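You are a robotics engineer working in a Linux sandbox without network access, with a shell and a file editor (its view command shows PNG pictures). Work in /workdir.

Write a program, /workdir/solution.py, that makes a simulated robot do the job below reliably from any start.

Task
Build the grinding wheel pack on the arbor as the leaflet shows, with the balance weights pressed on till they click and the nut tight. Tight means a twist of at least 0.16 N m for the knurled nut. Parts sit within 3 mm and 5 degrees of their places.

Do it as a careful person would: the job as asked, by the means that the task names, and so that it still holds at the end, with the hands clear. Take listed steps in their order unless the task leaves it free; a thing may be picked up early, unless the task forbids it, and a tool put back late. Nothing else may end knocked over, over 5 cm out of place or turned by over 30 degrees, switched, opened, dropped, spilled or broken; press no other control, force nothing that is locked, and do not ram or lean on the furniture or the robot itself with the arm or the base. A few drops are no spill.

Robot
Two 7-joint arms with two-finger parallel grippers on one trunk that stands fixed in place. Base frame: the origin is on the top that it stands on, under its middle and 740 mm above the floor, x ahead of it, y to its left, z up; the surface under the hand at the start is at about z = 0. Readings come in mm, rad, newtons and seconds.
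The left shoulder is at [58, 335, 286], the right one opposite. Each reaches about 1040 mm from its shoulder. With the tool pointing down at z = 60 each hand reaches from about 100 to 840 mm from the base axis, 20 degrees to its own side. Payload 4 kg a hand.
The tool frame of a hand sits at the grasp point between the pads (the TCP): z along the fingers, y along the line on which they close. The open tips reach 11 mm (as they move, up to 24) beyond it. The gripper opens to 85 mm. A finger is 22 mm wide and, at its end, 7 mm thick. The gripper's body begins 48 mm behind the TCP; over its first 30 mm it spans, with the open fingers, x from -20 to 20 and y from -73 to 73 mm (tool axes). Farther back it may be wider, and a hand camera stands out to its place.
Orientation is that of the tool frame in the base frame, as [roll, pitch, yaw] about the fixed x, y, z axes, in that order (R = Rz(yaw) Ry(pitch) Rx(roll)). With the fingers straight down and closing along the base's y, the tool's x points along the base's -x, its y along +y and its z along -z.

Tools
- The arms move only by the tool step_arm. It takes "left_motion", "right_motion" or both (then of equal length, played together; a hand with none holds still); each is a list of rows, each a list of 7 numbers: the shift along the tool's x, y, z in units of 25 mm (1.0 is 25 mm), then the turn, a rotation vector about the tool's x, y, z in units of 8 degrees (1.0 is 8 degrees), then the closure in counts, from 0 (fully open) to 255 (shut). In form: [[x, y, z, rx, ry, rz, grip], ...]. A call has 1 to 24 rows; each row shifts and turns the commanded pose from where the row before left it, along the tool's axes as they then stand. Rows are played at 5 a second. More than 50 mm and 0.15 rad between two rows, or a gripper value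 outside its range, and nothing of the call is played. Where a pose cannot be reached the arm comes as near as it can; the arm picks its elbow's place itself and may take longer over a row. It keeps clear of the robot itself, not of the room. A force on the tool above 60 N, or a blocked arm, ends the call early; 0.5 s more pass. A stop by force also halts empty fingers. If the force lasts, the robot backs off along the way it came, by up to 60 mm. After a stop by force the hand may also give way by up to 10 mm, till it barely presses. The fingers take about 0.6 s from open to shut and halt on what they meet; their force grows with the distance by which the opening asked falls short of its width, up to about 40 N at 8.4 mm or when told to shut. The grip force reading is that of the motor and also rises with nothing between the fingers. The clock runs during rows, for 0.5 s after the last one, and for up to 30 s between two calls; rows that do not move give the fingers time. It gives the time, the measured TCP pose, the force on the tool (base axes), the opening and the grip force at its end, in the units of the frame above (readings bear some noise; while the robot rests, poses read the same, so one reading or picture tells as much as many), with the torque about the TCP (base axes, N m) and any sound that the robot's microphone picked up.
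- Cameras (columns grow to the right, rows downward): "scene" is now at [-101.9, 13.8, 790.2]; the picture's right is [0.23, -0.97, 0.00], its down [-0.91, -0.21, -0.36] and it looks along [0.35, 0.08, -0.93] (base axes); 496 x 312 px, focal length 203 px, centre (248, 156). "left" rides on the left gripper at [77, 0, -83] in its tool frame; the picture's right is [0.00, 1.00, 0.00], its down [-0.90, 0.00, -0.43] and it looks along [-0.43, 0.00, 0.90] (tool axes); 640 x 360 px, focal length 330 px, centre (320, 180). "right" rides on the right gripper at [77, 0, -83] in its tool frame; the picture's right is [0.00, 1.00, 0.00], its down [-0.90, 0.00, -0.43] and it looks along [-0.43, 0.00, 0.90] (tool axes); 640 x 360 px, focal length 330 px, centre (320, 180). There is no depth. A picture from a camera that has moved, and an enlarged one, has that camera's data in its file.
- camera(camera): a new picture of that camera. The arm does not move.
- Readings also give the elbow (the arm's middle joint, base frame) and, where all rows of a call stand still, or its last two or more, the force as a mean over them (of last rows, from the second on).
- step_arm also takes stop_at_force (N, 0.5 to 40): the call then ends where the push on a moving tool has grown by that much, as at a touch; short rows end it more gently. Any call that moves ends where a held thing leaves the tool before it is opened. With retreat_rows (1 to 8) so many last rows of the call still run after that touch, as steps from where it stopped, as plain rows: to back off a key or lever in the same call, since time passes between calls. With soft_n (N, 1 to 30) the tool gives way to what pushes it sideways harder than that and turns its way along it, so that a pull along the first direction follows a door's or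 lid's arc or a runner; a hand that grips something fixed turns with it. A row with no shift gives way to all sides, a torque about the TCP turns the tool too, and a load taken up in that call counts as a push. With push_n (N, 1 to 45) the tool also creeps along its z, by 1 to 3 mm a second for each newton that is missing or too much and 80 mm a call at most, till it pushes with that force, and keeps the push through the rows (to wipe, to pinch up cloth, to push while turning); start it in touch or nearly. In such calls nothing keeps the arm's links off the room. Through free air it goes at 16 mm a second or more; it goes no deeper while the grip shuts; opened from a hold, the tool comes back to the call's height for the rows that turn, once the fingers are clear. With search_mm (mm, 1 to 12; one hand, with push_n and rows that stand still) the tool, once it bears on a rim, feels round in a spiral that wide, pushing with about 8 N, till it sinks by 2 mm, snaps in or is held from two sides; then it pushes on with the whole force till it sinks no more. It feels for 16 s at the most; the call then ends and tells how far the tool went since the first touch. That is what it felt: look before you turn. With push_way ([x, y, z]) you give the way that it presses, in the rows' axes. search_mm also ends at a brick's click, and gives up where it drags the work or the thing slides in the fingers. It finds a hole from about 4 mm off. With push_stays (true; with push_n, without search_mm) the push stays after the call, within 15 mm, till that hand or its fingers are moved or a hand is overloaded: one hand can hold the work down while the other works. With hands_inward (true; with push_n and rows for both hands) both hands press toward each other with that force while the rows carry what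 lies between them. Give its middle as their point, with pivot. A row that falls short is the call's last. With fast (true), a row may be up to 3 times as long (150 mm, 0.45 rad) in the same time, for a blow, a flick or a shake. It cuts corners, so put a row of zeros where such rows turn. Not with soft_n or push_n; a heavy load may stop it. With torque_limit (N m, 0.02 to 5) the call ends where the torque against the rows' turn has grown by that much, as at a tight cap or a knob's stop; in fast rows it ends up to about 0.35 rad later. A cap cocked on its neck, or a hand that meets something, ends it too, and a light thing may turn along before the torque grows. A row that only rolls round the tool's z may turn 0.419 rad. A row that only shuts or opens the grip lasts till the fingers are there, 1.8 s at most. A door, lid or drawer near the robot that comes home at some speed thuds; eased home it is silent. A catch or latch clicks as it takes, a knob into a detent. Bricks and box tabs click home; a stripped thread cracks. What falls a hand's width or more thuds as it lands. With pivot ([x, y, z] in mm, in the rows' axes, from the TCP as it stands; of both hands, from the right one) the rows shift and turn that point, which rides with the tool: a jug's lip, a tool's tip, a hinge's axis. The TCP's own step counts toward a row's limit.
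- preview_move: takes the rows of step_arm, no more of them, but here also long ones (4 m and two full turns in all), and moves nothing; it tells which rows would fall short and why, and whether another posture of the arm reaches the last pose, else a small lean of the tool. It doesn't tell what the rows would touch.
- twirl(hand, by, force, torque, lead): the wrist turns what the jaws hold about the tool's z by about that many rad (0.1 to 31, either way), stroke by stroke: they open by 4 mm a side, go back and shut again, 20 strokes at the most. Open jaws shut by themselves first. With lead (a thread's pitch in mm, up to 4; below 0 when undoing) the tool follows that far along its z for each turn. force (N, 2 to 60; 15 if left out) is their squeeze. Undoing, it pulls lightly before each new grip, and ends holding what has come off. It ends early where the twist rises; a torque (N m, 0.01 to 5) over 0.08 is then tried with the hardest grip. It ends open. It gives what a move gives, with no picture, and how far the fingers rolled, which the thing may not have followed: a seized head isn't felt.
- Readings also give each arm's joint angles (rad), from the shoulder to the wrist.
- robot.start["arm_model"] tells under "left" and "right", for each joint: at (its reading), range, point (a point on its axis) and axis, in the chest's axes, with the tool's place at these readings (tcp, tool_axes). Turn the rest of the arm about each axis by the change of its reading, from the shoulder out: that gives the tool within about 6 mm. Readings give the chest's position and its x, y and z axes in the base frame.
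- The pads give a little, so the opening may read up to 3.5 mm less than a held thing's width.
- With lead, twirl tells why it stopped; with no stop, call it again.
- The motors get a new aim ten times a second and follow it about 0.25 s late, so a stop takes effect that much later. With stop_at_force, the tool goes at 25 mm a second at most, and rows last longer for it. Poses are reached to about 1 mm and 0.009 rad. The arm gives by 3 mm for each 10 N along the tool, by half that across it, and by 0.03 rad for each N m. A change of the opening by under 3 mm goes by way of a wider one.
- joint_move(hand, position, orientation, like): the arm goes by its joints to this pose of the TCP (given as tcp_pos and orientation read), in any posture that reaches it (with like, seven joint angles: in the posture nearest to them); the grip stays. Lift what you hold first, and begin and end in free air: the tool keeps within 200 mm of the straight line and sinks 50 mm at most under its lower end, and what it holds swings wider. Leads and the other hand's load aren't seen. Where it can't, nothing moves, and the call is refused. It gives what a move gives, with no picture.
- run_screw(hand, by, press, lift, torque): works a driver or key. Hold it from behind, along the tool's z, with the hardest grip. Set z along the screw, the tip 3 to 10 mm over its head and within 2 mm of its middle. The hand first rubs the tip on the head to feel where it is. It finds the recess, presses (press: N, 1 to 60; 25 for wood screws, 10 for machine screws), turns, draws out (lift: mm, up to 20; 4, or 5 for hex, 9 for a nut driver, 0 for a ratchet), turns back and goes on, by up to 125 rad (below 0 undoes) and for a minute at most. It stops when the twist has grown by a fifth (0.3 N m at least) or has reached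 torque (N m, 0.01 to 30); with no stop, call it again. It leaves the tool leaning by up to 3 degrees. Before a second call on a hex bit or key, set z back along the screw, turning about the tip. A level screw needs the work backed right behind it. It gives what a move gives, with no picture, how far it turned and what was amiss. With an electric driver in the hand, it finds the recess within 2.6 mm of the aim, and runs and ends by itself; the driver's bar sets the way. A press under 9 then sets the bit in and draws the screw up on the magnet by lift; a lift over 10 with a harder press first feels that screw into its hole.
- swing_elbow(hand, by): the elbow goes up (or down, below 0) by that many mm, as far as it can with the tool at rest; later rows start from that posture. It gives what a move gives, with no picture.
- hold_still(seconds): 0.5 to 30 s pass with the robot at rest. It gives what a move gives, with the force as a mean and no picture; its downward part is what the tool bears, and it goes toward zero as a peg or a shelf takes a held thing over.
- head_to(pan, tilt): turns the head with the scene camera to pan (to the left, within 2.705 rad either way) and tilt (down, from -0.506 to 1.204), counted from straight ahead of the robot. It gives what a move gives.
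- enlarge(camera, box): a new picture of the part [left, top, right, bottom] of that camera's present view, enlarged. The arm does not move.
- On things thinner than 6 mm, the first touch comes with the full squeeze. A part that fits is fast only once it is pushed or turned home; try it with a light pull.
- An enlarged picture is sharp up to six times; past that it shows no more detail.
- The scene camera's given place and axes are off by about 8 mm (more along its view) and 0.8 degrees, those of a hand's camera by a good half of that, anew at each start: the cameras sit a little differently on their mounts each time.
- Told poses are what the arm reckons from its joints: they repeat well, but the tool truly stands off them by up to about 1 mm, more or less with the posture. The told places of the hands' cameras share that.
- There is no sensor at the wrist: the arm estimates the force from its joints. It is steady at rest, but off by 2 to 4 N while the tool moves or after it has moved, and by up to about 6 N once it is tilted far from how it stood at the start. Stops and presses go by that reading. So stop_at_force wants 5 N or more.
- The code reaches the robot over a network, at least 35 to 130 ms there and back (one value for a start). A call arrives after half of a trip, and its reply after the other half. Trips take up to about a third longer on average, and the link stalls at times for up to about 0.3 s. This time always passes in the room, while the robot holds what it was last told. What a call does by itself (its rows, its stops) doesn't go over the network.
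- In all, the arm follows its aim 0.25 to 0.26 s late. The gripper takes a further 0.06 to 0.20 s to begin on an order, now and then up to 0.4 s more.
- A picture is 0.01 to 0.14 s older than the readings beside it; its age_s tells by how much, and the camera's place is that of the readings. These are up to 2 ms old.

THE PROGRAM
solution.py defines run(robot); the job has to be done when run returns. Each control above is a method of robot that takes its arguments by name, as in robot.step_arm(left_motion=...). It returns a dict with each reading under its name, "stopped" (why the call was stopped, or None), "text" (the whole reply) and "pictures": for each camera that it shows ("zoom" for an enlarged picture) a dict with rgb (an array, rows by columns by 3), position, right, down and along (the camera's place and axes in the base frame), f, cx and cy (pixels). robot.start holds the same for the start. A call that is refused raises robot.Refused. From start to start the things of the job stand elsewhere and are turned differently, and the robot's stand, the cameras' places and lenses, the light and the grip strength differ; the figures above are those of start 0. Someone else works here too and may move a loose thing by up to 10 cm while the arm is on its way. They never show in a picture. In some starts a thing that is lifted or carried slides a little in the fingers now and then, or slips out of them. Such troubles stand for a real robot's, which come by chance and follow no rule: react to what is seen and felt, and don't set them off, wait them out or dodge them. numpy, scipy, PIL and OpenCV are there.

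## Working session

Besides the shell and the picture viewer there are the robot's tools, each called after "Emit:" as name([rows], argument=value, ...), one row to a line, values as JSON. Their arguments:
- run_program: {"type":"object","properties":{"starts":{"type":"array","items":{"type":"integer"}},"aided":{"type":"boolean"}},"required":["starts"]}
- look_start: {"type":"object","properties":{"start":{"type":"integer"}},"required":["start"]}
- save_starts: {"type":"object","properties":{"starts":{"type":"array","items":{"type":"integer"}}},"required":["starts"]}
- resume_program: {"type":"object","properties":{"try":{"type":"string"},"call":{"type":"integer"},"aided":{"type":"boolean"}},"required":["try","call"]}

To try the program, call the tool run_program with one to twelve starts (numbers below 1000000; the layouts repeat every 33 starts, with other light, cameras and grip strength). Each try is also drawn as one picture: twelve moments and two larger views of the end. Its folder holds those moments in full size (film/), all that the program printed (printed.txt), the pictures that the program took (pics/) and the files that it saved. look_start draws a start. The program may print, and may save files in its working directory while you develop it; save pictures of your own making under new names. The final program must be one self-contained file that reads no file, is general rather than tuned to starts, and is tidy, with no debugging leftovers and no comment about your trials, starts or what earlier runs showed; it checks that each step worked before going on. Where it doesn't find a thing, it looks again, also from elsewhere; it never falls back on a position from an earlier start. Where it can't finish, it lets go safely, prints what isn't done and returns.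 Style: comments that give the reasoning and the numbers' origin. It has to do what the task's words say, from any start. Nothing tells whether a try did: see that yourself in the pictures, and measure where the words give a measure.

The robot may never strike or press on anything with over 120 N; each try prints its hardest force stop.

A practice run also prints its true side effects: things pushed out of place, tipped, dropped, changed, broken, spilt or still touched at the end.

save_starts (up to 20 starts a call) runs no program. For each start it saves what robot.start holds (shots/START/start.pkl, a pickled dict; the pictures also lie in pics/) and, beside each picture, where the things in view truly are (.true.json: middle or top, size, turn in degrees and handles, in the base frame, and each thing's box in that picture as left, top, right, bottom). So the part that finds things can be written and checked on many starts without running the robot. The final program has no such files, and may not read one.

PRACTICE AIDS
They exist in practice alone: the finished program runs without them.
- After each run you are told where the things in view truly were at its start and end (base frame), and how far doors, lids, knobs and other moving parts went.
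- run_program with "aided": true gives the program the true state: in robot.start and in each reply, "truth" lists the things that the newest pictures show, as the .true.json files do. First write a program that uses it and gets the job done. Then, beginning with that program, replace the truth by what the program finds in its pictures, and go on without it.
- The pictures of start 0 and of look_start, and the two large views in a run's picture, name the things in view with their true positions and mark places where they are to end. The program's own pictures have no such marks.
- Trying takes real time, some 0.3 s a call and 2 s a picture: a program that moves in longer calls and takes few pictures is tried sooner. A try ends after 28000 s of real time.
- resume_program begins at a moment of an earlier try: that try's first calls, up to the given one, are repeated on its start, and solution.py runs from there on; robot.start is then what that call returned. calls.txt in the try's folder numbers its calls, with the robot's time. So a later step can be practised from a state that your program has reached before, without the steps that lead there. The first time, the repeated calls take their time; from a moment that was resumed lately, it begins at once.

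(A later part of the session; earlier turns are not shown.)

```bash
cd /workdir; ls runs/045_start226 | head -20; tail -60 runs/045_start226/log.txt | cut -c1-260
```

```text
calls.txt
col005.pkl
col006.pkl
col014.pkl
col015.pkl
col022.pkl
col023.pkl
col030.pkl
col031.pkl
col038.pkl
col039.pkl
col043.pkl
col044.pkl
col051.pkl
col052.pkl
col059.pkl
col060.pkl
col069.pkl
col070.pkl
col073.pkl
  #1139 1394.8 joint_move l  [608.1, 34.0, 217.6] F[-2.2, 1.0, 0.9] T0.01 gap 52.1/0.0  dq 0.00
  #1140 1399.5 joint_move l  [607.4, 74.2, 127.6] F[-1.5, 1.2, -0.7] T-0.31 gap 52.1/0.0  dq 0.00
  #1141 1400.8 step_arm l  [607.4, 74.1, 127.7] F[-1.3, 1.2, -0.3] T-0.31 gap 38.0/0.0  
   pose325 sup 0.63 n 147 knurled nut mid [582.49  -1.82  39.33] floor 23.6 lean 86 head -127 spin 180 from [619.86  10.64  32.62] reach 34
   pose326 sup 0.47 n 105 knurled nut mid [583.97  -4.85  43.39] floor 27.3 lean 91 head 160 spin 180 from [582.49  -1.82  39.33] reach 4
   no plan [('spacer ring mid [403.53 -65.02   4.5 ] floor 0.0 lean 0 head 0 spin 0', 12.0), ('knurled nut mid [583.97  -4.85  43.39] floor 27.3 lean 91 head 160 spin 180', 2.0)]
Trouble: no hand can get at the knurled nut.
  #1145 1404.7 step_arm l  [607.4, 74.0, 127.7] F[-1.3, 0.9, -0.5] T-0.33 gap 52.1/0.1  
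   no plan [('spacer ring mid [403.53 -65.02   4.5 ] floor 0.0 lean 0 head 0 spin 0', 12.0), ('knurled nut mid [583.97  -4.85  43.39] floor 27.3 lean 91 head 160 spin 180', 3.0)]
  #1146 1409.6 joint_move l  [610.9, 28.2, 222.3] F[-2.1, -0.2, 0.2] T-0.11 gap 52.1/0.1  dq 0.02
  #1147 1414.3 joint_move l  [591.5, 24.6, 314.8] F[-3.4, 0.5, 2.1] T-0.2 gap 52.1/0.1  dq 0.05
   pose327 sup 0.47 n 75 knurled nut mid [616.67   9.01  43.05] floor 27.3 lean 86 head -1 spin 180 from [583.97  -4.85  43.39] reach 34
   pose328 sup 0.32 n 93 knurled nut mid [615.17   5.33  43.13] floor 27.3 lean 89 head 179 spin 180 from [616.67   9.01  43.05] reach 4
   no plan [('spacer ring mid [403.53 -65.02   4.5 ] floor 0.0 lean 0 head 0 spin 0', 12.0), ('knurled nut mid [615.17   5.33  43.13] floor 27.3 lean 89 head 179 spin 180', 2.0)]
Trouble: no hand can get at the knurled nut.
  #1151 1418.3 step_arm l  [591.6, 25.8, 314.7] F[-2.0, -0.3, 1.2] T-0.29 gap 65.9/0.1  
   no plan [('spacer ring mid [403.53 -65.02   4.5 ] floor 0.0 lean 0 head 0 spin 0', 12.0), ('knurled nut mid [615.17   5.33  43.13] floor 27.3 lean 89 head 179 spin 180', 3.0)]
  #1152 1419.7 joint_move l  [623.4, 35.2, 314.1] F[-2.2, -0.5, 0.1] T-0.36 gap 65.9/0.2  dq 0.05
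   pose329 sup 0.47 n 75 knurled nut mid [619.78  10.2   43.41] floor 27.3 lean 91 head -179 spin 180 from [615.17   5.33  43.13] reach 34
   pose330 sup 0.42 n 82 knurled nut mid [619.74  10.46  43.11] floor 27.3 lean 88 head 0 spin -0 from [619.78  10.2   43.41] reach 4
   plan left knurled nut mid [619.74  10.46  43.11] floor 27.3 lean 88 head 0 spin -0 tilt 90 cost 7.0 phi 330 rest 90 gap 30.0 8.0 
  #1156 1427.4 joint_move l  [631.1, 37.8, 227.3] F[-1.6, 0.6, 0.6] T-0.4 gap 65.9/0.0  dq 0.01
  #1157 1432.3 joint_move l  [615.8, 73.8, 138.5] F[-2.0, 1.0, 0.8] T-0.23 gap 65.9/0.0  dq 0.02
  #1158 1433.3 step_arm l  [615.8, 73.8, 138.5] F[-1.8, 0.8, 0.6] T-0.22 gap 38.0/0.0  
   pose331 sup 0.64 n 145 knurled nut mid [585.52  13.55  31.73] floor 16.7 lean 180 head 0 spin -0 from [619.74  10.46  43.11] reach 34
   pose332 sup 0.48 n 120 knurled nut mid [586.39   6.49  32.7 ] floor 16.7 lean 90 head 20 spin 180 from [585.52  13.55  31.73] reach 4
   no plan [('spacer ring mid [403.53 -65.02   4.5 ] floor 0.0 lean 0 head 0 spin 0', 12.0), ('knurled nut mid [586.39   6.49  32.7 ] floor 16.7 lean 90 head 20 spin 180', 2.0)]
Trouble: no hand can get at the knurled nut.
  #1162 1437.6 step_arm l  [615.8, 73.8, 138.5] F[-2.6, 0.3, 0.6] T-0.14 gap 52.1/0.0  
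   no plan [('spacer ring mid [403.53 -65.02   4.5 ] floor 0.0 lean 0 head 0 spin 0', 12.0), ('knurled nut mid [586.39   6.49  32.7 ] floor 16.7 lean 90 head 20 spin 180', 3.0)]
  #1163 1442.8 joint_move l  [612.5, 43.4, 222.3] F[-1.4, 0.6, 1.4] T-0.4 gap 52.1/0.1  dq 0.01
  #1164 1447.8 joint_move l  [594.2, 36.9, 303.8] F[-2.4, 0.2, -0.5] T-0.25 gap 52.1/0.1  dq 0.07
   pose333 sup 0.47 n 82 knurled nut mid [618.45  10.33  33.95] floor 16.7 lean 96 head -180 spin -0 from [586.39   6.49  32.7 ] reach 34
   pose334 sup 0.33 n 93 knurled nut mid [617.73  10.61  32.56] floor 16.7 lean 89 head 180 spin -0 from [618.45  10.33  33.95] reach 4
   plan left knurled nut mid [617.73  10.61  32.56] floor 16.7 lean 89 head 180 spin -0 tilt 90 cost 7.1 phi 30 rest 90 gap 30.0 8.0 
  #1168 1455.7 joint_move l  [613.1, 45.3, 216.6] F[-1.6, -0.4, 0.1] T-0.19 gap 52.1/0.0  dq 0.01
  #1169 1460.7 joint_move l  [619.5, 73.7, 128.0] F[-2.9, 1.2, 0.1] T-0.1 gap 52.1/0.1  dq 0.01
  #1170 1461.8 step_arm l  [619.5, 73.7, 128.0] F[-2.7, 1.0, 0.0] T-0.14 gap 38.0/0.0  
   pose335 sup 0.60 n 162 knurled nut mid [592.02   1.41  38.32] floor 22.6 lean 84 head -107 spin 0 from [617.73  10.61  32.56] reach 34
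   pose336 sup 0.45 n 161 knurled nut mid [591.96   1.72  38.29] floor 22.6 lean 84 head -107 spin 0 from [592.02   1.41  38.32] reach 4
   no plan [('spacer ring mid [403.53 -65.02   4.5 ] floor 0.0 lean 0 head 0 spin 0', 12.0), ('knurled nut mid [591.96   1.72  38.29] floor 22.6 lean 84 head -107 spin 0', 2.0)]
Trouble: no hand can get at the knurled nut.
  #1174 1465.6 step_arm l  [619.5, 73.8, 128.0] F[-2.7, 0.9, 0.3] T-0.13 gap 52.1/0.0  
   no plan [('spacer ring mid [403.53 -65.02   4.5 ] floor 0.0 lean 0 head 0 spin 0', 12.0), ('knurled nut mid [591.96   1.72  38.29] floor 22.6 lean 84 head -107 spin 0', 3.0)]
  #1175 1470.8 joint_move l  [618.2, 43.0, 218.6] F[-2.3, 0.8, 0.0] T-0.27 gap 52.1/0.1  dq 0.03
  #1176 1475.8 joint_move l  [600.2, 31.8, 309.3] F[-1.6, 0.3, 0.2] T-0.21 gap 52.1/0.0  dq 0.05
   pose337 sup 0.47 n 75 knurled nut mid [618.67   9.52  39.88] floor 22.6 lean 96 head 180 spin 0 from [591.96   1.72  38.29] reach 34
   pose338 sup 0.39 n 77 knurled nut mid [617.76   9.55  38.44] floor 22.6 lean 89 head -0 spin 0 from [618.67   9.52  39.88] reach 4
   plan left knurled nut mid [617.76   9.55  38.44] floor 22.6 lean 89 head -0 spin 0 tilt 90 cost 7.8 phi 330 rest 90 gap 30.0 8.0 
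  #1180 1483.7 joint_move l  [615.4, 39.4, 222.3] F[-3.3, 0.2, 0.8] T-0.1 gap 52.1/0.1  dq 0.01
  #1181 1488.7 joint_move l  [616.2, 72.8, 133.2] F[-2.0, 0.7, 0.9] T-0.06 gap 52.1/0.0  dq 0.01
  #1182 1489.7 step_arm l  [616.3, 72.8, 133.3] F[-2.3, 0.9, 1.0] T-0.07 gap 38.0/0.1  
   pose339 sup 0.59 n 126 knurled nut mid [581.34   3.42  46.5 ] floor 30.7 lean 88 head 131 spin -180 from [617.76   9.55  38.44] reach 34
   pose340 sup 0.63 n 145 knurled nut mid [582.06   3.2   46.53] floor 30.7 lean 90 head 100 spin -180 from [581.34   3.42  46.5 ] reach 4
   no plan [('spacer ring mid [403.53 -65.02   4.5 ] floor 0.0 lean 0 head 0 spin 0', 12.0), ('knurled nut mid [582.06   3.2   46.53] floor 30.7 lean 90 head 100 spin -180', 2.0)]
Trouble: no hand can get at the knurled nut.
Giving up: no hand can get at the knurled nut.
  #1186 1493.7 step_arm l  [616.3, 72.8, 133.3] F[-2.3, 1.5, 0.7] T-0.1 gap 52.1/0.1  
  #1187 1498.5 joint_move l  [434.2, 330.0, 579.7] F[-1.7, 1.0, 0.3] T-0.24 gap 52.1/0.1  dq 0.04
Not done: put on the knurled nut; tighten the knurled nut.
```

View /workdir/runs/045_start226/film.png

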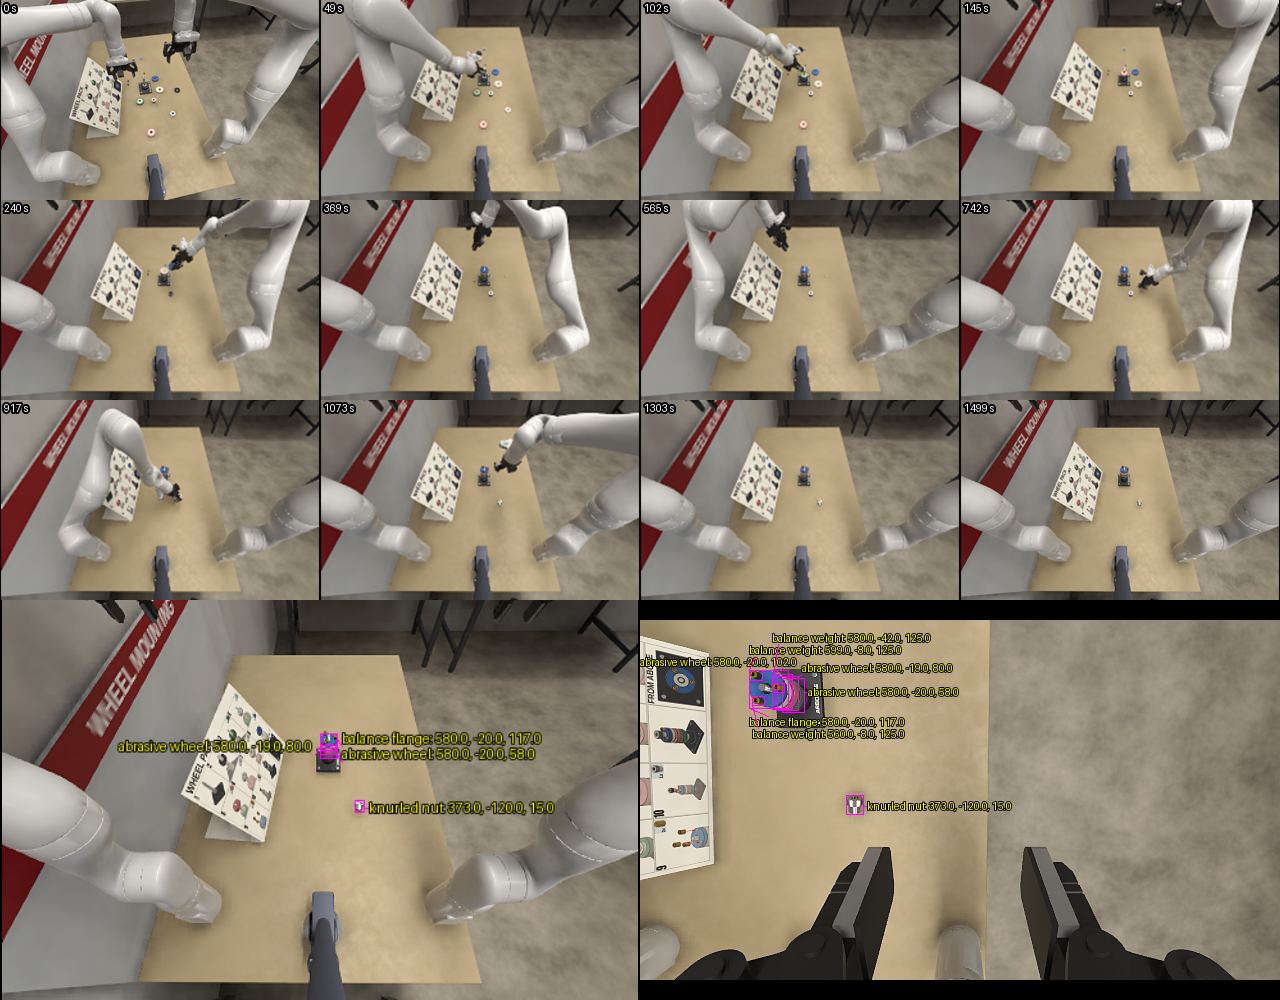

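```bash
cd /workdir; cat dev/p5_plan.py; cat dev/p2_room.py; cat dev/p9_debug.py
```

```text
# ---------------------------------------------------------------------------------------
# Planning
# ---------------------------------------------------------------------------------------

SWIVELS = np.array([0, -20, 20, -40, 40, -60, 60]) * DEG
PARK = np.array([0.0, 0.05, 0.0, 0.95, 0.0, 1.85, 0.0])    # folded, the hand 580 mm over the table
SPAN = (262.0, 722.0)   # the elbow allows 243 to 735 mm from shoulder to wrist
SPARE_GAP = 14.0        # the fingers open this much wider than a part to go round it
# Tilts of the grasp and what they cost.  At 35 degrees the palm passes the shaft and the
# camera looks straight down the bore; twirl needs the fingers along the nut's axis.
DISC_TILTS = {35 * DEG: 0.0, 45 * DEG: 0.8, 25 * DEG: 0.8, 0.0: 1.5, 55 * DEG: 2.5}
TILTS = {WEIGHT: {35 * DEG: 0.0, 25 * DEG: 0.3, 45 * DEG: 1.0, 0.0: 2.0}, NUT: {0.0: 0.0}}


@dataclass
class Load:
    """A part in the fingers: its foot and its axes in the tool frame."""
    thing: Thing
    at: np.ndarray
    axes: np.ndarray
    gap: float
    rest: float = None      # if it can't go to its seat in this grasp: the lean to set it down at
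    spare: float = SPARE_GAP
    attempts: int = 0       # to seat it

    @classmethod
    def planned(cls, thing, tilt):
        """The grasp at this tilt from its axis, with the pads' lowest corner at the kind's grip_z."""
        gap = 2 * thing.kind.radius
        tip, axes = tip_reach(gap), tool_axes(0.0, tilt).T
        up, corner = axes[:, 2], np.array([-11.0, 0.0, tip])
        # Only the low corner of a leaning pad reaches a flat part, so the part's axis goes there.
        through = np.array([-5.7 * min(1.0, tilt / (25 * DEG)), 0.0, tip - 5.3])
        return cls(thing, through + up * ((corner - through) @ up - thing.kind.grip_z), axes, gap)

    @classmethod
    def turning(cls, thing, tilt, lean, rest):
        """A grasp that takes the part up at one lean and lays it down at another, both in quarter turns."""
        kind, axes, hull = thing.kind, tool_axes(0.0, tilt), rims(thing.pieces())
        # The middle of the pads' front edge goes 8 mm past the middle of the widest stretch,
        # unless a corner would then come within 1 mm of the table in either pose.  That leaves
        # too little of a weight to hold, so a weight is let fall for the last 3 mm.
        edge = np.mean(kind.solids[-1][2:]) * UP + 8 * axes[:, 2]
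        for angle, clear in ((lean, 1.0), (rest, -3.0 if kind is WEIGHT else 1.0)):
            down = -UP @ about(1, angle)
            edge -= down * max(0.0, edge @ down + 11 * abs(axes[:, 0] @ down) + clear - (hull @ down).max())
        return cls(thing, tip_reach(2 * kind.radius) * UP - edge @ axes, axes.T, 2 * kind.radius, rest)

    @classmethod
    def by_ends(cls, thing, side, aside, past):
        """A lying part between its ends; the pads' front edge goes past its axis, aside of their middle."""
        height = thing.kind.height
        axes = np.array([[0, side, 0], [0, 0, side], [1, 0, 0]], float)
        return cls(thing, np.array([aside, -side * height / 2, tip_reach(height) - past]), axes, height, 90 * DEG)

    opening = property(lambda self: self.gap + self.spare)

    def poses(self, feet, frames):
        """TCP places and tool axes that give the part these feet and axes."""
        axes = frames @ self.axes.T
        return feet - axes @ self.at, axes

    def upright(self, feet, headings):
        return self.poses(feet, about(2, headings))

    def picks(self, headings):
        """TCP places and tool axes round the part as it lies, and how far its floor has raised them."""
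        thing, half = self.thing, self.opening / 2 + 7      # a finger is 7 mm thick and 22 wide
        tcp, axes = self.poses(thing.at, thing.axes @ about(2, headings))
        lowest = tcp[..., 2] + axes[..., 2, 2] * tip_reach(self.gap) - abs(axes[..., 2, :2]) @ (11, half)
        raised = np.maximum(thing.floor + 0.8 - lowest, 0)
        return tcp + raised[..., None] * UP, axes, raised

    def balls(self):
        kind = self.thing.kind
        middle = self.at + self.axes[:, 2] * kind.height / 2
        return np.vstack([finger_balls(self.gap), [*middle, np.hypot(kind.radius, kind.height / 2)]])


def onward_grasps(thing):
    """(load, cost) for the grasps that take a part to its seat or turn it toward standing."""
    if thing.lean < 50 * DEG:       # standing, or propped on a neighbour
        return [(Load.planned(thing, tilt), cost) for tilt, cost in TILTS.get(thing.kind, DISC_TILTS).items()]
    # A part is turned by a quarter at a time, the hand going from 55 degrees on one side of the
    # plumb line to 35 on the other; more would put the camera on the table.
    if thing.lean > 130 * DEG:
        turns = [(145, 180, 90), (-125, 180, -90)]
    else:
        turns = [(55, 90, 0), (-35, -90, 0)] + [(145, 90, 180), (-125, -90, 180)] * thing.either_way
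    return [(Load.turning(thing, *np.radians(angles)), 0.0) for angles in turns]


def shifting_grasps(thing):
    """(load, cost) for the grasps that only take a part out of a tight spot, as it lies."""
    lean = round(thing.lean / (90 * DEG)) * 90
    tilts = [tilt for tilt in range(-180, 180, 15) if abs(abs(tilt) - lean) < 50]
    loads = [Load.turning(thing, *np.radians([tilt, *np.copysign([lean, lean], tilt)])) for tilt in tilts]
    if lean == 90:
        loads += [Load.by_ends(thing, *how) for how in product((-1, 1), (-7, -2, 6), (4, -2.5))]
    return [(replace(load, spare=8.0), 0.0) for load in loads]


@dataclass
class Options:
    """For each heading of a job at one place: its cost and the posture to begin it in."""
    headings: np.ndarray
    cost: np.ndarray
    joints: np.ndarray

    def best(self):
        i = self.cost.argmin()
        return self.headings[i], self.joints[i]


def rate(room, hand, headings, tcps, axes, gap):
    """Rates going through tool places (step, heading, 3) with these axes (heading, 3, 3)."""
    arm, options = hand.arm, Options(headings, np.full(len(axes), np.inf), np.zeros((len(axes), 7)))
    near = room.hand_clearance(tcps, axes, finger_balls(gap)).min(0)
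    span = arm.span(tcps, axes)
    spare = np.minimum(span - SPAN[0], SPAN[1] - span).min(0)

    def count(poses):
        """How many of these tool poses lie within 60 mm and 18 degrees (a trace of 2.9) of each way."""
        return sum((np.linalg.norm(tcps - tcp, axis=-1).min(0) < 60) & ((axes * rot).sum((1, 2)) > 2.9)
                   for tcp, rot in poses)

    fits = (near > 1.5) & (spare > 0) & (count(hand.refused) == 0)      # the tool may stand 1 mm off its pose
    if not fits.any():
        return options
    postures = arm.inverse(tcps[:, fits, None], axes[fits, None], SWIVELS)  # branch, step, heading, swivel
    slack = arm.slack(postures).min(1)
    links = room.arm_clearance(postures[0]).min(0)
    smooth = abs(np.diff(postures, axis=1)).max((1, -1)) < 1.2
    first = postures[:, 0]
    # Each margin costs the more the thinner it is; plain postures near the present one are cheap.
    cost = (0.4 / (slack.clip(0) + 0.05) + 30 / (links.clip(0) + 10) + abs(SWIVELS)
            + abs(first) @ [0.1, 0, 0.25, 0, 0.25, 0, 0.15] + 0.2 * abs(first - hand.joints).max(-1))
    cost = np.where((slack > 0.12) & (links > 0) & smooth, cost, np.inf)
    cost, first = (np.moveaxis(a, 1, 0).reshape(fits.sum(), -1, *a.shape[3:]) for a in (cost, first))
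    options.cost[fits] = cost.min(1) + 30 / (near[fits] + 2) + 20 / (spare[fits] + 10)
    # One failure may be chance; after two, another way is worth its cost.
    options.cost += 6 * np.maximum(count(hand.tried) - 1, 0)
    options.joints[fits] = first[np.arange(len(first)), cost.argmin(1)]
    return options


def route(room, start, goal, extra):
    """Postures that lead from start to goal by straight joint moves, or None."""
    # The way keeps 15 mm clear, the TCP 120 mm up and the elbow off its limit, but it need
    # not keep more room than its ends have.
    arm, ends = room.arm, np.array([start, goal])
    margin = min(15.0, room.clearance(ends, extra).min() - 3)
    lowest = min(120.0, arm.forward(ends)[2][:, 2].min() - 15)
    folded = min(250.0, arm.span(*arm.forward(ends)[2:]).min() - 1)

    def free(a, b, samples):
        line = a[..., None, :] + (b - a)[..., None, :] * np.linspace(0, 1, samples)[:, None]
        _, _, tcp, axes = arm.forward(line)
        clear = room.clearance(line, extra) > margin
        return (clear & (tcp[..., 2] > lowest) & (arm.span(tcp, axes) > folded)).all(-1)

    def surely_free(path):
        """Sampled every 0.02 rad, which is 20 mm at full reach."""
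        return all(free(a, b, int(abs(b - a).max() / 0.02) + 3) for a, b in zip(path, path[1:]))

    def length(*path):
        """How far the hand and the elbow travel; sampled, since straight joint moves swing out."""
        line = np.concatenate([np.linspace(a, b, 6) for a, b in zip(path, path[1:])])
        elbow, _, tcp, _ = arm.forward(line)
        steps = [np.linalg.norm(np.diff(p, axis=0), axis=-1).sum(0) for p in (tcp, elbow, line)]
        return steps[0] + 0.3 * steps[1] + 60 * steps[2]

    if surely_free(ends):
        return [goal]
    # Detours: postures strewn round the straight move and toward the parked one, ever wider.
    random = np.random.default_rng(0)
    for spread in (0.12, 0.25, 0.5):
        share, rise = random.random((2, 300, 1))
        vias = start + (goal - start) * (1.4 * share - 0.2).clip(0, 1)
        vias[:, 1::2] += ((PARK * arm.sign - vias) * rise * 2 * spread)[:, 1::2]
        vias = (vias + random.normal(0, spread, vias.shape)).clip(arm.low + 0.1, arm.high - 0.1)
        vias = vias[room.clearance(vias, extra) > 25]
        starts, goals = np.broadcast_to(start, vias.shape), np.broadcast_to(goal, vias.shape)
        out, back = free(starts, vias, 14), free(vias, goals, 14)
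        paths = [[start, via, goal] for via in vias[out & back]]
        if not paths and out.any() and back.any():
            a, b = random.choice(vias[out], 150), random.choice(vias[back], 150)
            paths = [[start, p, q, goal] for p, q, ok in zip(a, b, free(a, b, 14)) if ok]
        for path in sorted(paths, key=lambda path: length(*path))[:20]:
            if surely_free(path):
                return path[1:]
    return None


def legs(arm, start, goal):
    """Splits a straight joint move so that joint_move has no cause to take another way."""
    line = np.linspace(start, goal, 11)
    tcp = arm.forward(line)[2]
    bulge = np.linalg.norm(tcp - np.linspace(tcp[0], tcp[-1], 11), axis=1).max()
    # Half of what joint_move allows itself: 200 mm off the line and 50 mm under its lower end.
    if bulge < 100 and tcp[:, 2].min() > min(tcp[0, 2], tcp[-1, 2]) - 25 and abs(goal - start).max() < 2:
        return [goal]
    return legs(arm, start, line[5]) + legs(arm, line[5], goal)


# ---------------------------------------------------------------------------------------
# Clearance: the robot keeps clear of itself but not of the room, so the room is modelled
# ---------------------------------------------------------------------------------------

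# Gripper and wrist as balls (x, y, z, radius; tool frame), sized from the data sheet and
# from what one hand's camera shows of the other hand.
HAND_BALLS = np.array(
    [(x, y, -61, 13) for x in (-8, 8) for y in (-20, 0, 20)]                    # palm
    + [(0, y, -82, 21) for y in (-54, -35, 35, 54)]                             # knuckles
    + [(0, 0, -105, 42), (-42, 0, -104, 30), (55, 0, -115, 24), (82, 0, -103, 29)]  # body, camera
    + [(52, y, -146, 38) for y in (-22, 22)]
    + [(0, 0, z, 54) for z in (-150, -195, -240, -280)], float)
LINK_RADIUS = 70.0      # the links are 45 to 50 mm; the rest covers the elbow's own wandering


def finger_balls(gap):
    """The fingers as balls: pads of 22 by 7 mm, as on the data sheet, and the links behind them."""
    tip, half = tip_reach(gap), gap / 2
    one = ([(x, half + 3.6, tip - z, 4.5) for x in (-7, 0, 7) for z in (4, 11)]
           + [(x, half + 8, tip - z, 9) for x in (-4, 4) for z in (20, 32)]
           + [(0, half + 16, tip - 48, 16), (0, half / 2 + 36, -55, 18)]
           + [(x, half / 2 + 9, -48, 9) for x in (-11, 11)])
    return np.array(one + [(x, -y, z, r) for x, y, z, r in one], float)


def rod_distance(points, a, b):
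    along = b - a
    share = ((points - a) * along).sum(-1, keepdims=True) / (along * along).sum(-1, keepdims=True)
    return np.linalg.norm(points - a - np.clip(share, 0, 1) * along, axis=-1)


class Room:
    """All that one arm must not touch.

    Things that end below floor are left out, as is the thing to be grasped: fingertips
    are meant to come within a millimetre or two of those.
    """

    def __init__(self, world, hand, floor=0.0, but=None, idle_joints=None):
        self.world, self.arm = world, hand.arm
        # Upright cylinders (x, y, radius, top): trunk, arm bases, arbor, pack and loose parts.
        posts = [(0, 0, 85, 135)] + [(*h.arm.shoulder[:2], 62, 340) for h in (hand, hand.other)]
        for kind, offset in world.pack():
            x, y, z = world.arbor + offset
            posts += [(x, y, outer + world.doubt, z + top) for _, outer, _, top in kind.solids]
        posts += [(*t.middle[:2], t.reach + t.doubt, t.top) for t in world.loose if t is not but]
        self.floor = floor + 3      # a measured floor may be that far off
        self.posts = np.array([p for p in posts if p[3] > self.floor], float)
        # The bench stands against a wall, a good 150 mm behind the leaflet and clear of the arms.
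        self.to_wall = -level(world.front)
        self.wall = max(self.to_wall[:2] @ world.leaflet[:2] + 150,
                        *(self.to_wall @ h.arm.shoulder + 115 for h in (hand, hand.other)))
        elbow, wrist, tcp, _ = hand.other.arm.forward(hand.other.home if idle_joints is None else idle_joints)
        # Rods (end, end, radius): the neck up to the head camera, and the idle arm.
        self.rods = [(np.array([0, 0, 140.0]), np.array([-100, 0, 790.0]), 55),
                     (hand.other.arm.shoulder, elbow, 55), (elbow, wrist, 55), (wrist, tcp, 100)]

    def distance(self, points):
        """Distance from points (..., 3) to the nearest obstacle but the table."""
        # The leaflet's place is unsure; but a brush against its foot can't tip it.
        nearest = np.minimum(self.world.leaflet_distance(points) - (points[..., 2] / 5).clip(0, UNSURE),
                             self.wall - points @ self.to_wall)
        for a, b, radius in self.rods:
            nearest = np.minimum(nearest, rod_distance(points, a, b) - radius)
        low = points[..., 2] < 450      # the posts end well below that
        spots, posts = points[low], np.full(low.sum(), np.inf)
        for x, y, radius, top in self.posts:
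            out, over = np.hypot(spots[:, 0] - x, spots[:, 1] - y) - radius, spots[:, 2] - top
            posts = np.minimum(posts, np.hypot(np.maximum(out, 0), np.maximum(over, 0)))
        if self.floor < PLATE[2]:
            spots = abs((spots - self.world.arbor) @ about(2, self.world.front))
            outside = np.maximum(spots - (PLATE[0] / 2, PLATE[1] / 2, PLATE[2]), 0)
            posts = np.minimum(posts, np.linalg.norm(outside, axis=-1))
        nearest[low] = np.minimum(nearest[low], posts)
        return nearest

    def hand_clearance(self, tcp, axes, extra):
        """Clearance of the hand with extra balls (fingers, load), for arrays of poses."""
        balls = np.vstack([HAND_BALLS, extra])
        points = tcp[..., None, :] + balls[:, :3] @ np.swapaxes(axes, -1, -2)
        table = (points[..., 2] - balls[:, 3])[..., :len(HAND_BALLS)]
        return np.minimum((self.distance(points) - balls[:, 3]).min(-1), table.min(-1))

    def arm_clearance(self, joints):
        """Clearance of upper arm and forearm, and of the hand from its own upper arm."""
        elbow, wrist, tcp, axes = self.arm.forward(joints)
        shoulder = self.arm.shoulder
        points = np.stack([shoulder + (elbow - shoulder) * s for s in (0.5, 0.75, 1.0)]
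                          + [elbow + (wrist - elbow) * s for s in (0.25, 0.5, 0.75, 1.0)], -2)
        links = np.minimum(self.distance(points), points[..., 2] - 60).min(-1) - LINK_RADIUS
        hand = tcp[..., None, :] + HAND_BALLS[:, :3] @ np.swapaxes(axes, -1, -2)
        own = rod_distance(hand, shoulder, elbow[..., None, :]) - HAND_BALLS[:, 3] - 60
        return np.minimum(links, own.min(-1))

    def clearance(self, joints, extra):
        _, _, tcp, axes = self.arm.forward(joints)
        return np.minimum(self.hand_clearance(tcp, axes, extra), self.arm_clearance(joints))


# ---- development only ----
import pickle as _pk
from PIL import Image as _Im
np.set_printoptions(precision=2, suppress=True, linewidth=200)
import builtins as _b
_log = open('log.txt', 'w')
def print(*a):
    _b.print(*a, file=_log, flush=True)
    if str(a[0]).startswith(('Trouble', 'Giving', 'Not done', 'Done', '!')): _b.print(*(str(x)[:110] for x in a))
_fit0, _call0, _n, _quiet, _sp = fit, Link.__call__, [0], [0], []
def _show(view, points, text, **more):
    _n[0] += 1
    im = view.rgb.astype(np.uint8).copy()
    for u, v in view.project(points) - .5:
        if abs(u) < 1e4 and abs(v) < 1e4: cv2.circle(im, (int(u * 16), int(v * 16)), 6, (255, 0, 255), -1, cv2.LINE_AA, 4)
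    cv2.putText(im, f"{_n[0]} {text}", (5, 22), 0, .7, (255, 255, 0), 2)
    _Im.fromarray(im).save(f"fit{_n[0]:03d}.jpg", quality=88)
    _pk.dump(dict(rgb=view.rgb.astype(np.uint8), eye=view.eye, axes=view.axes, f=view.f, centre=view.centre, **more), open(f"fit{_n[0]:03d}.pkl", "wb"))
def fit(view, model, at, axes, give, reach):
    f = _fit0(view, model, at, axes, give, reach)
    if list(give) == [0.5, 0.5, 0.5, STILL, STILL, 0.1]:
        _sp.append(f)
        if len(_sp) < 11: return f
        last, f = f, better_fit(*_sp); _sp.clear()
    else: last = f
    if np.any(view.eye) and not _quiet[0]:
        _show(view, f.at + model((view.eye - f.at) @ f.axes)[0] @ f.axes.T, f"{f.support:.2f}", at=at, rot=axes, give=give, reach=reach)
        print(f"   fit{_n[0]:03d} sup {f.support:.2f} at {f.at} moved {f.at - at} turned {Rotation.from_matrix((np.eye(3) if reach == 1 else axes.T) @ f.axes).as_rotvec() / DEG}{' pins' * (reach == 1)}")
    return last
def _say(t): return f"{t.kind.name}{'*' * t.marked} mid {t.middle} floor {t.floor:.1f} lean {t.lean / DEG:.0f} head {heading_of(t.axes[:, 2]) / DEG:.0f} spin {t.spin / DEG:.0f}"
_pose0 = find_pose
def find_pose(view, guess, reach):
    _quiet[0] = 1
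    t, f = _pose0(view, guess, reach)
    _quiet[0] = 0
    _show(view, t.at + outline(t.pieces(), (view.eye - t.at) @ t.axes)[0] @ t.axes.T, f"{f.support:.2f} lean {t.lean / DEG:.0f}",
          kind=guess.kind.name, at=guess.at, rot=guess.axes, reach=reach)
    print(f"   pose{_n[0]:03d} sup {f.support:.2f} n {f.length:.0f} {_say(t)} from {guess.middle} reach {reach:.0f}")
    return t, f
def _call(self, tool, **a):
    try: r = _call0(self, tool, **a)
    except Declined as e:
        print('   REFUSED', tool, str(e)[:200], a.get('hand'), np.array(a.get('position', 0)), np.array(a.get('like', 0))); raise
    _n.append(0)
    h = a.get('hand') or ('left' if 'left_motion' in a else 'right' if 'right_motion' in a else None)
    if h:
        known = ('left', 'right', 'chest', 'head', 'pict', 'truth', 'text', 'time')
        opts = {k: v for k, v in a.items() if k not in ('hand', 'left_motion', 'right_motion', 'position', 'orientation', 'like')}
        print(f"  #{len(_n) - 1} {r['time_s']} {tool} {h[0]} {opts or ''} {r[h + '_tcp_pos']} F{r[h + '_contact_force']} T{r[h + '_wrist_torque'][2]} gap {r[h + '_finger_gap']}/{r[h + '_grasp_force']}",
              {k: str(v).replace('stopped in row', 'row').replace('the force on the tool changed by as much as was asked', 'force').split('; the comm')[0][:150] for k, v in r.items() if not k.startswith(known + ('stopped in', 'stopped (')) and v} or '',
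              f"dq {abs(np.array(r[h + '_joint angles']) - a['like']).max():.2f}" if 'like' in a else '')
    return r
Link.__call__ = _call

_scan0 = Job.scan
def _scan(self, hand=None, wanted=None):
    _scan0(self, hand, wanted)
    print('   scan', hand and hand.side, self.world.arbor, [(t.kind.name[:9], *np.round(t.middle[:2]).astype(int).tolist(), round(float(t.doubt))) for t in self.world.loose])
Job.scan = _scan
_choose0 = Job.choose
def _choose(self, things, seat):
    c = _choose0(self, things, seat)
    if c is None: print('   no plan', [(_say(t), t.doubt) for t in self.world.loose]); return c
    print('   plan', c.hand.side, _say(c.load.thing), 'tilt %.0f' % (np.arctan2(c.load.axes[2, 0], -c.load.axes[2, 2]) / DEG), 'cost %.1f' % c.cost, 'phi %.0f' % (c.heading / DEG), 'rest', c.load.rest and round(c.load.rest / DEG), 'gap', c.load.gap, c.load.spare, 'ready' * int(c.ready))
    return c
Job.choose = _choose
_hc0 = has_colour
def has_colour(view, thing, table):
    ok = _hc0(view, thing, table)
    if not ok: print('   wrong colour')
    _pk.dump((table, thing.at, thing.axes, ok), open(f"col{_n[0]:03d}.pkl", "wb"))
    return ok
_survey0 = Job.survey
def _survey(self):
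    _survey0(self)
    print('   world', self.world.arbor, 'front %.1f' % (self.world.front / DEG), 'leaflet', np.array(self.world.leaflet), 'mounts', [round(h.mount.support, 2) for h in self.hands])
Job.survey = _survey
```

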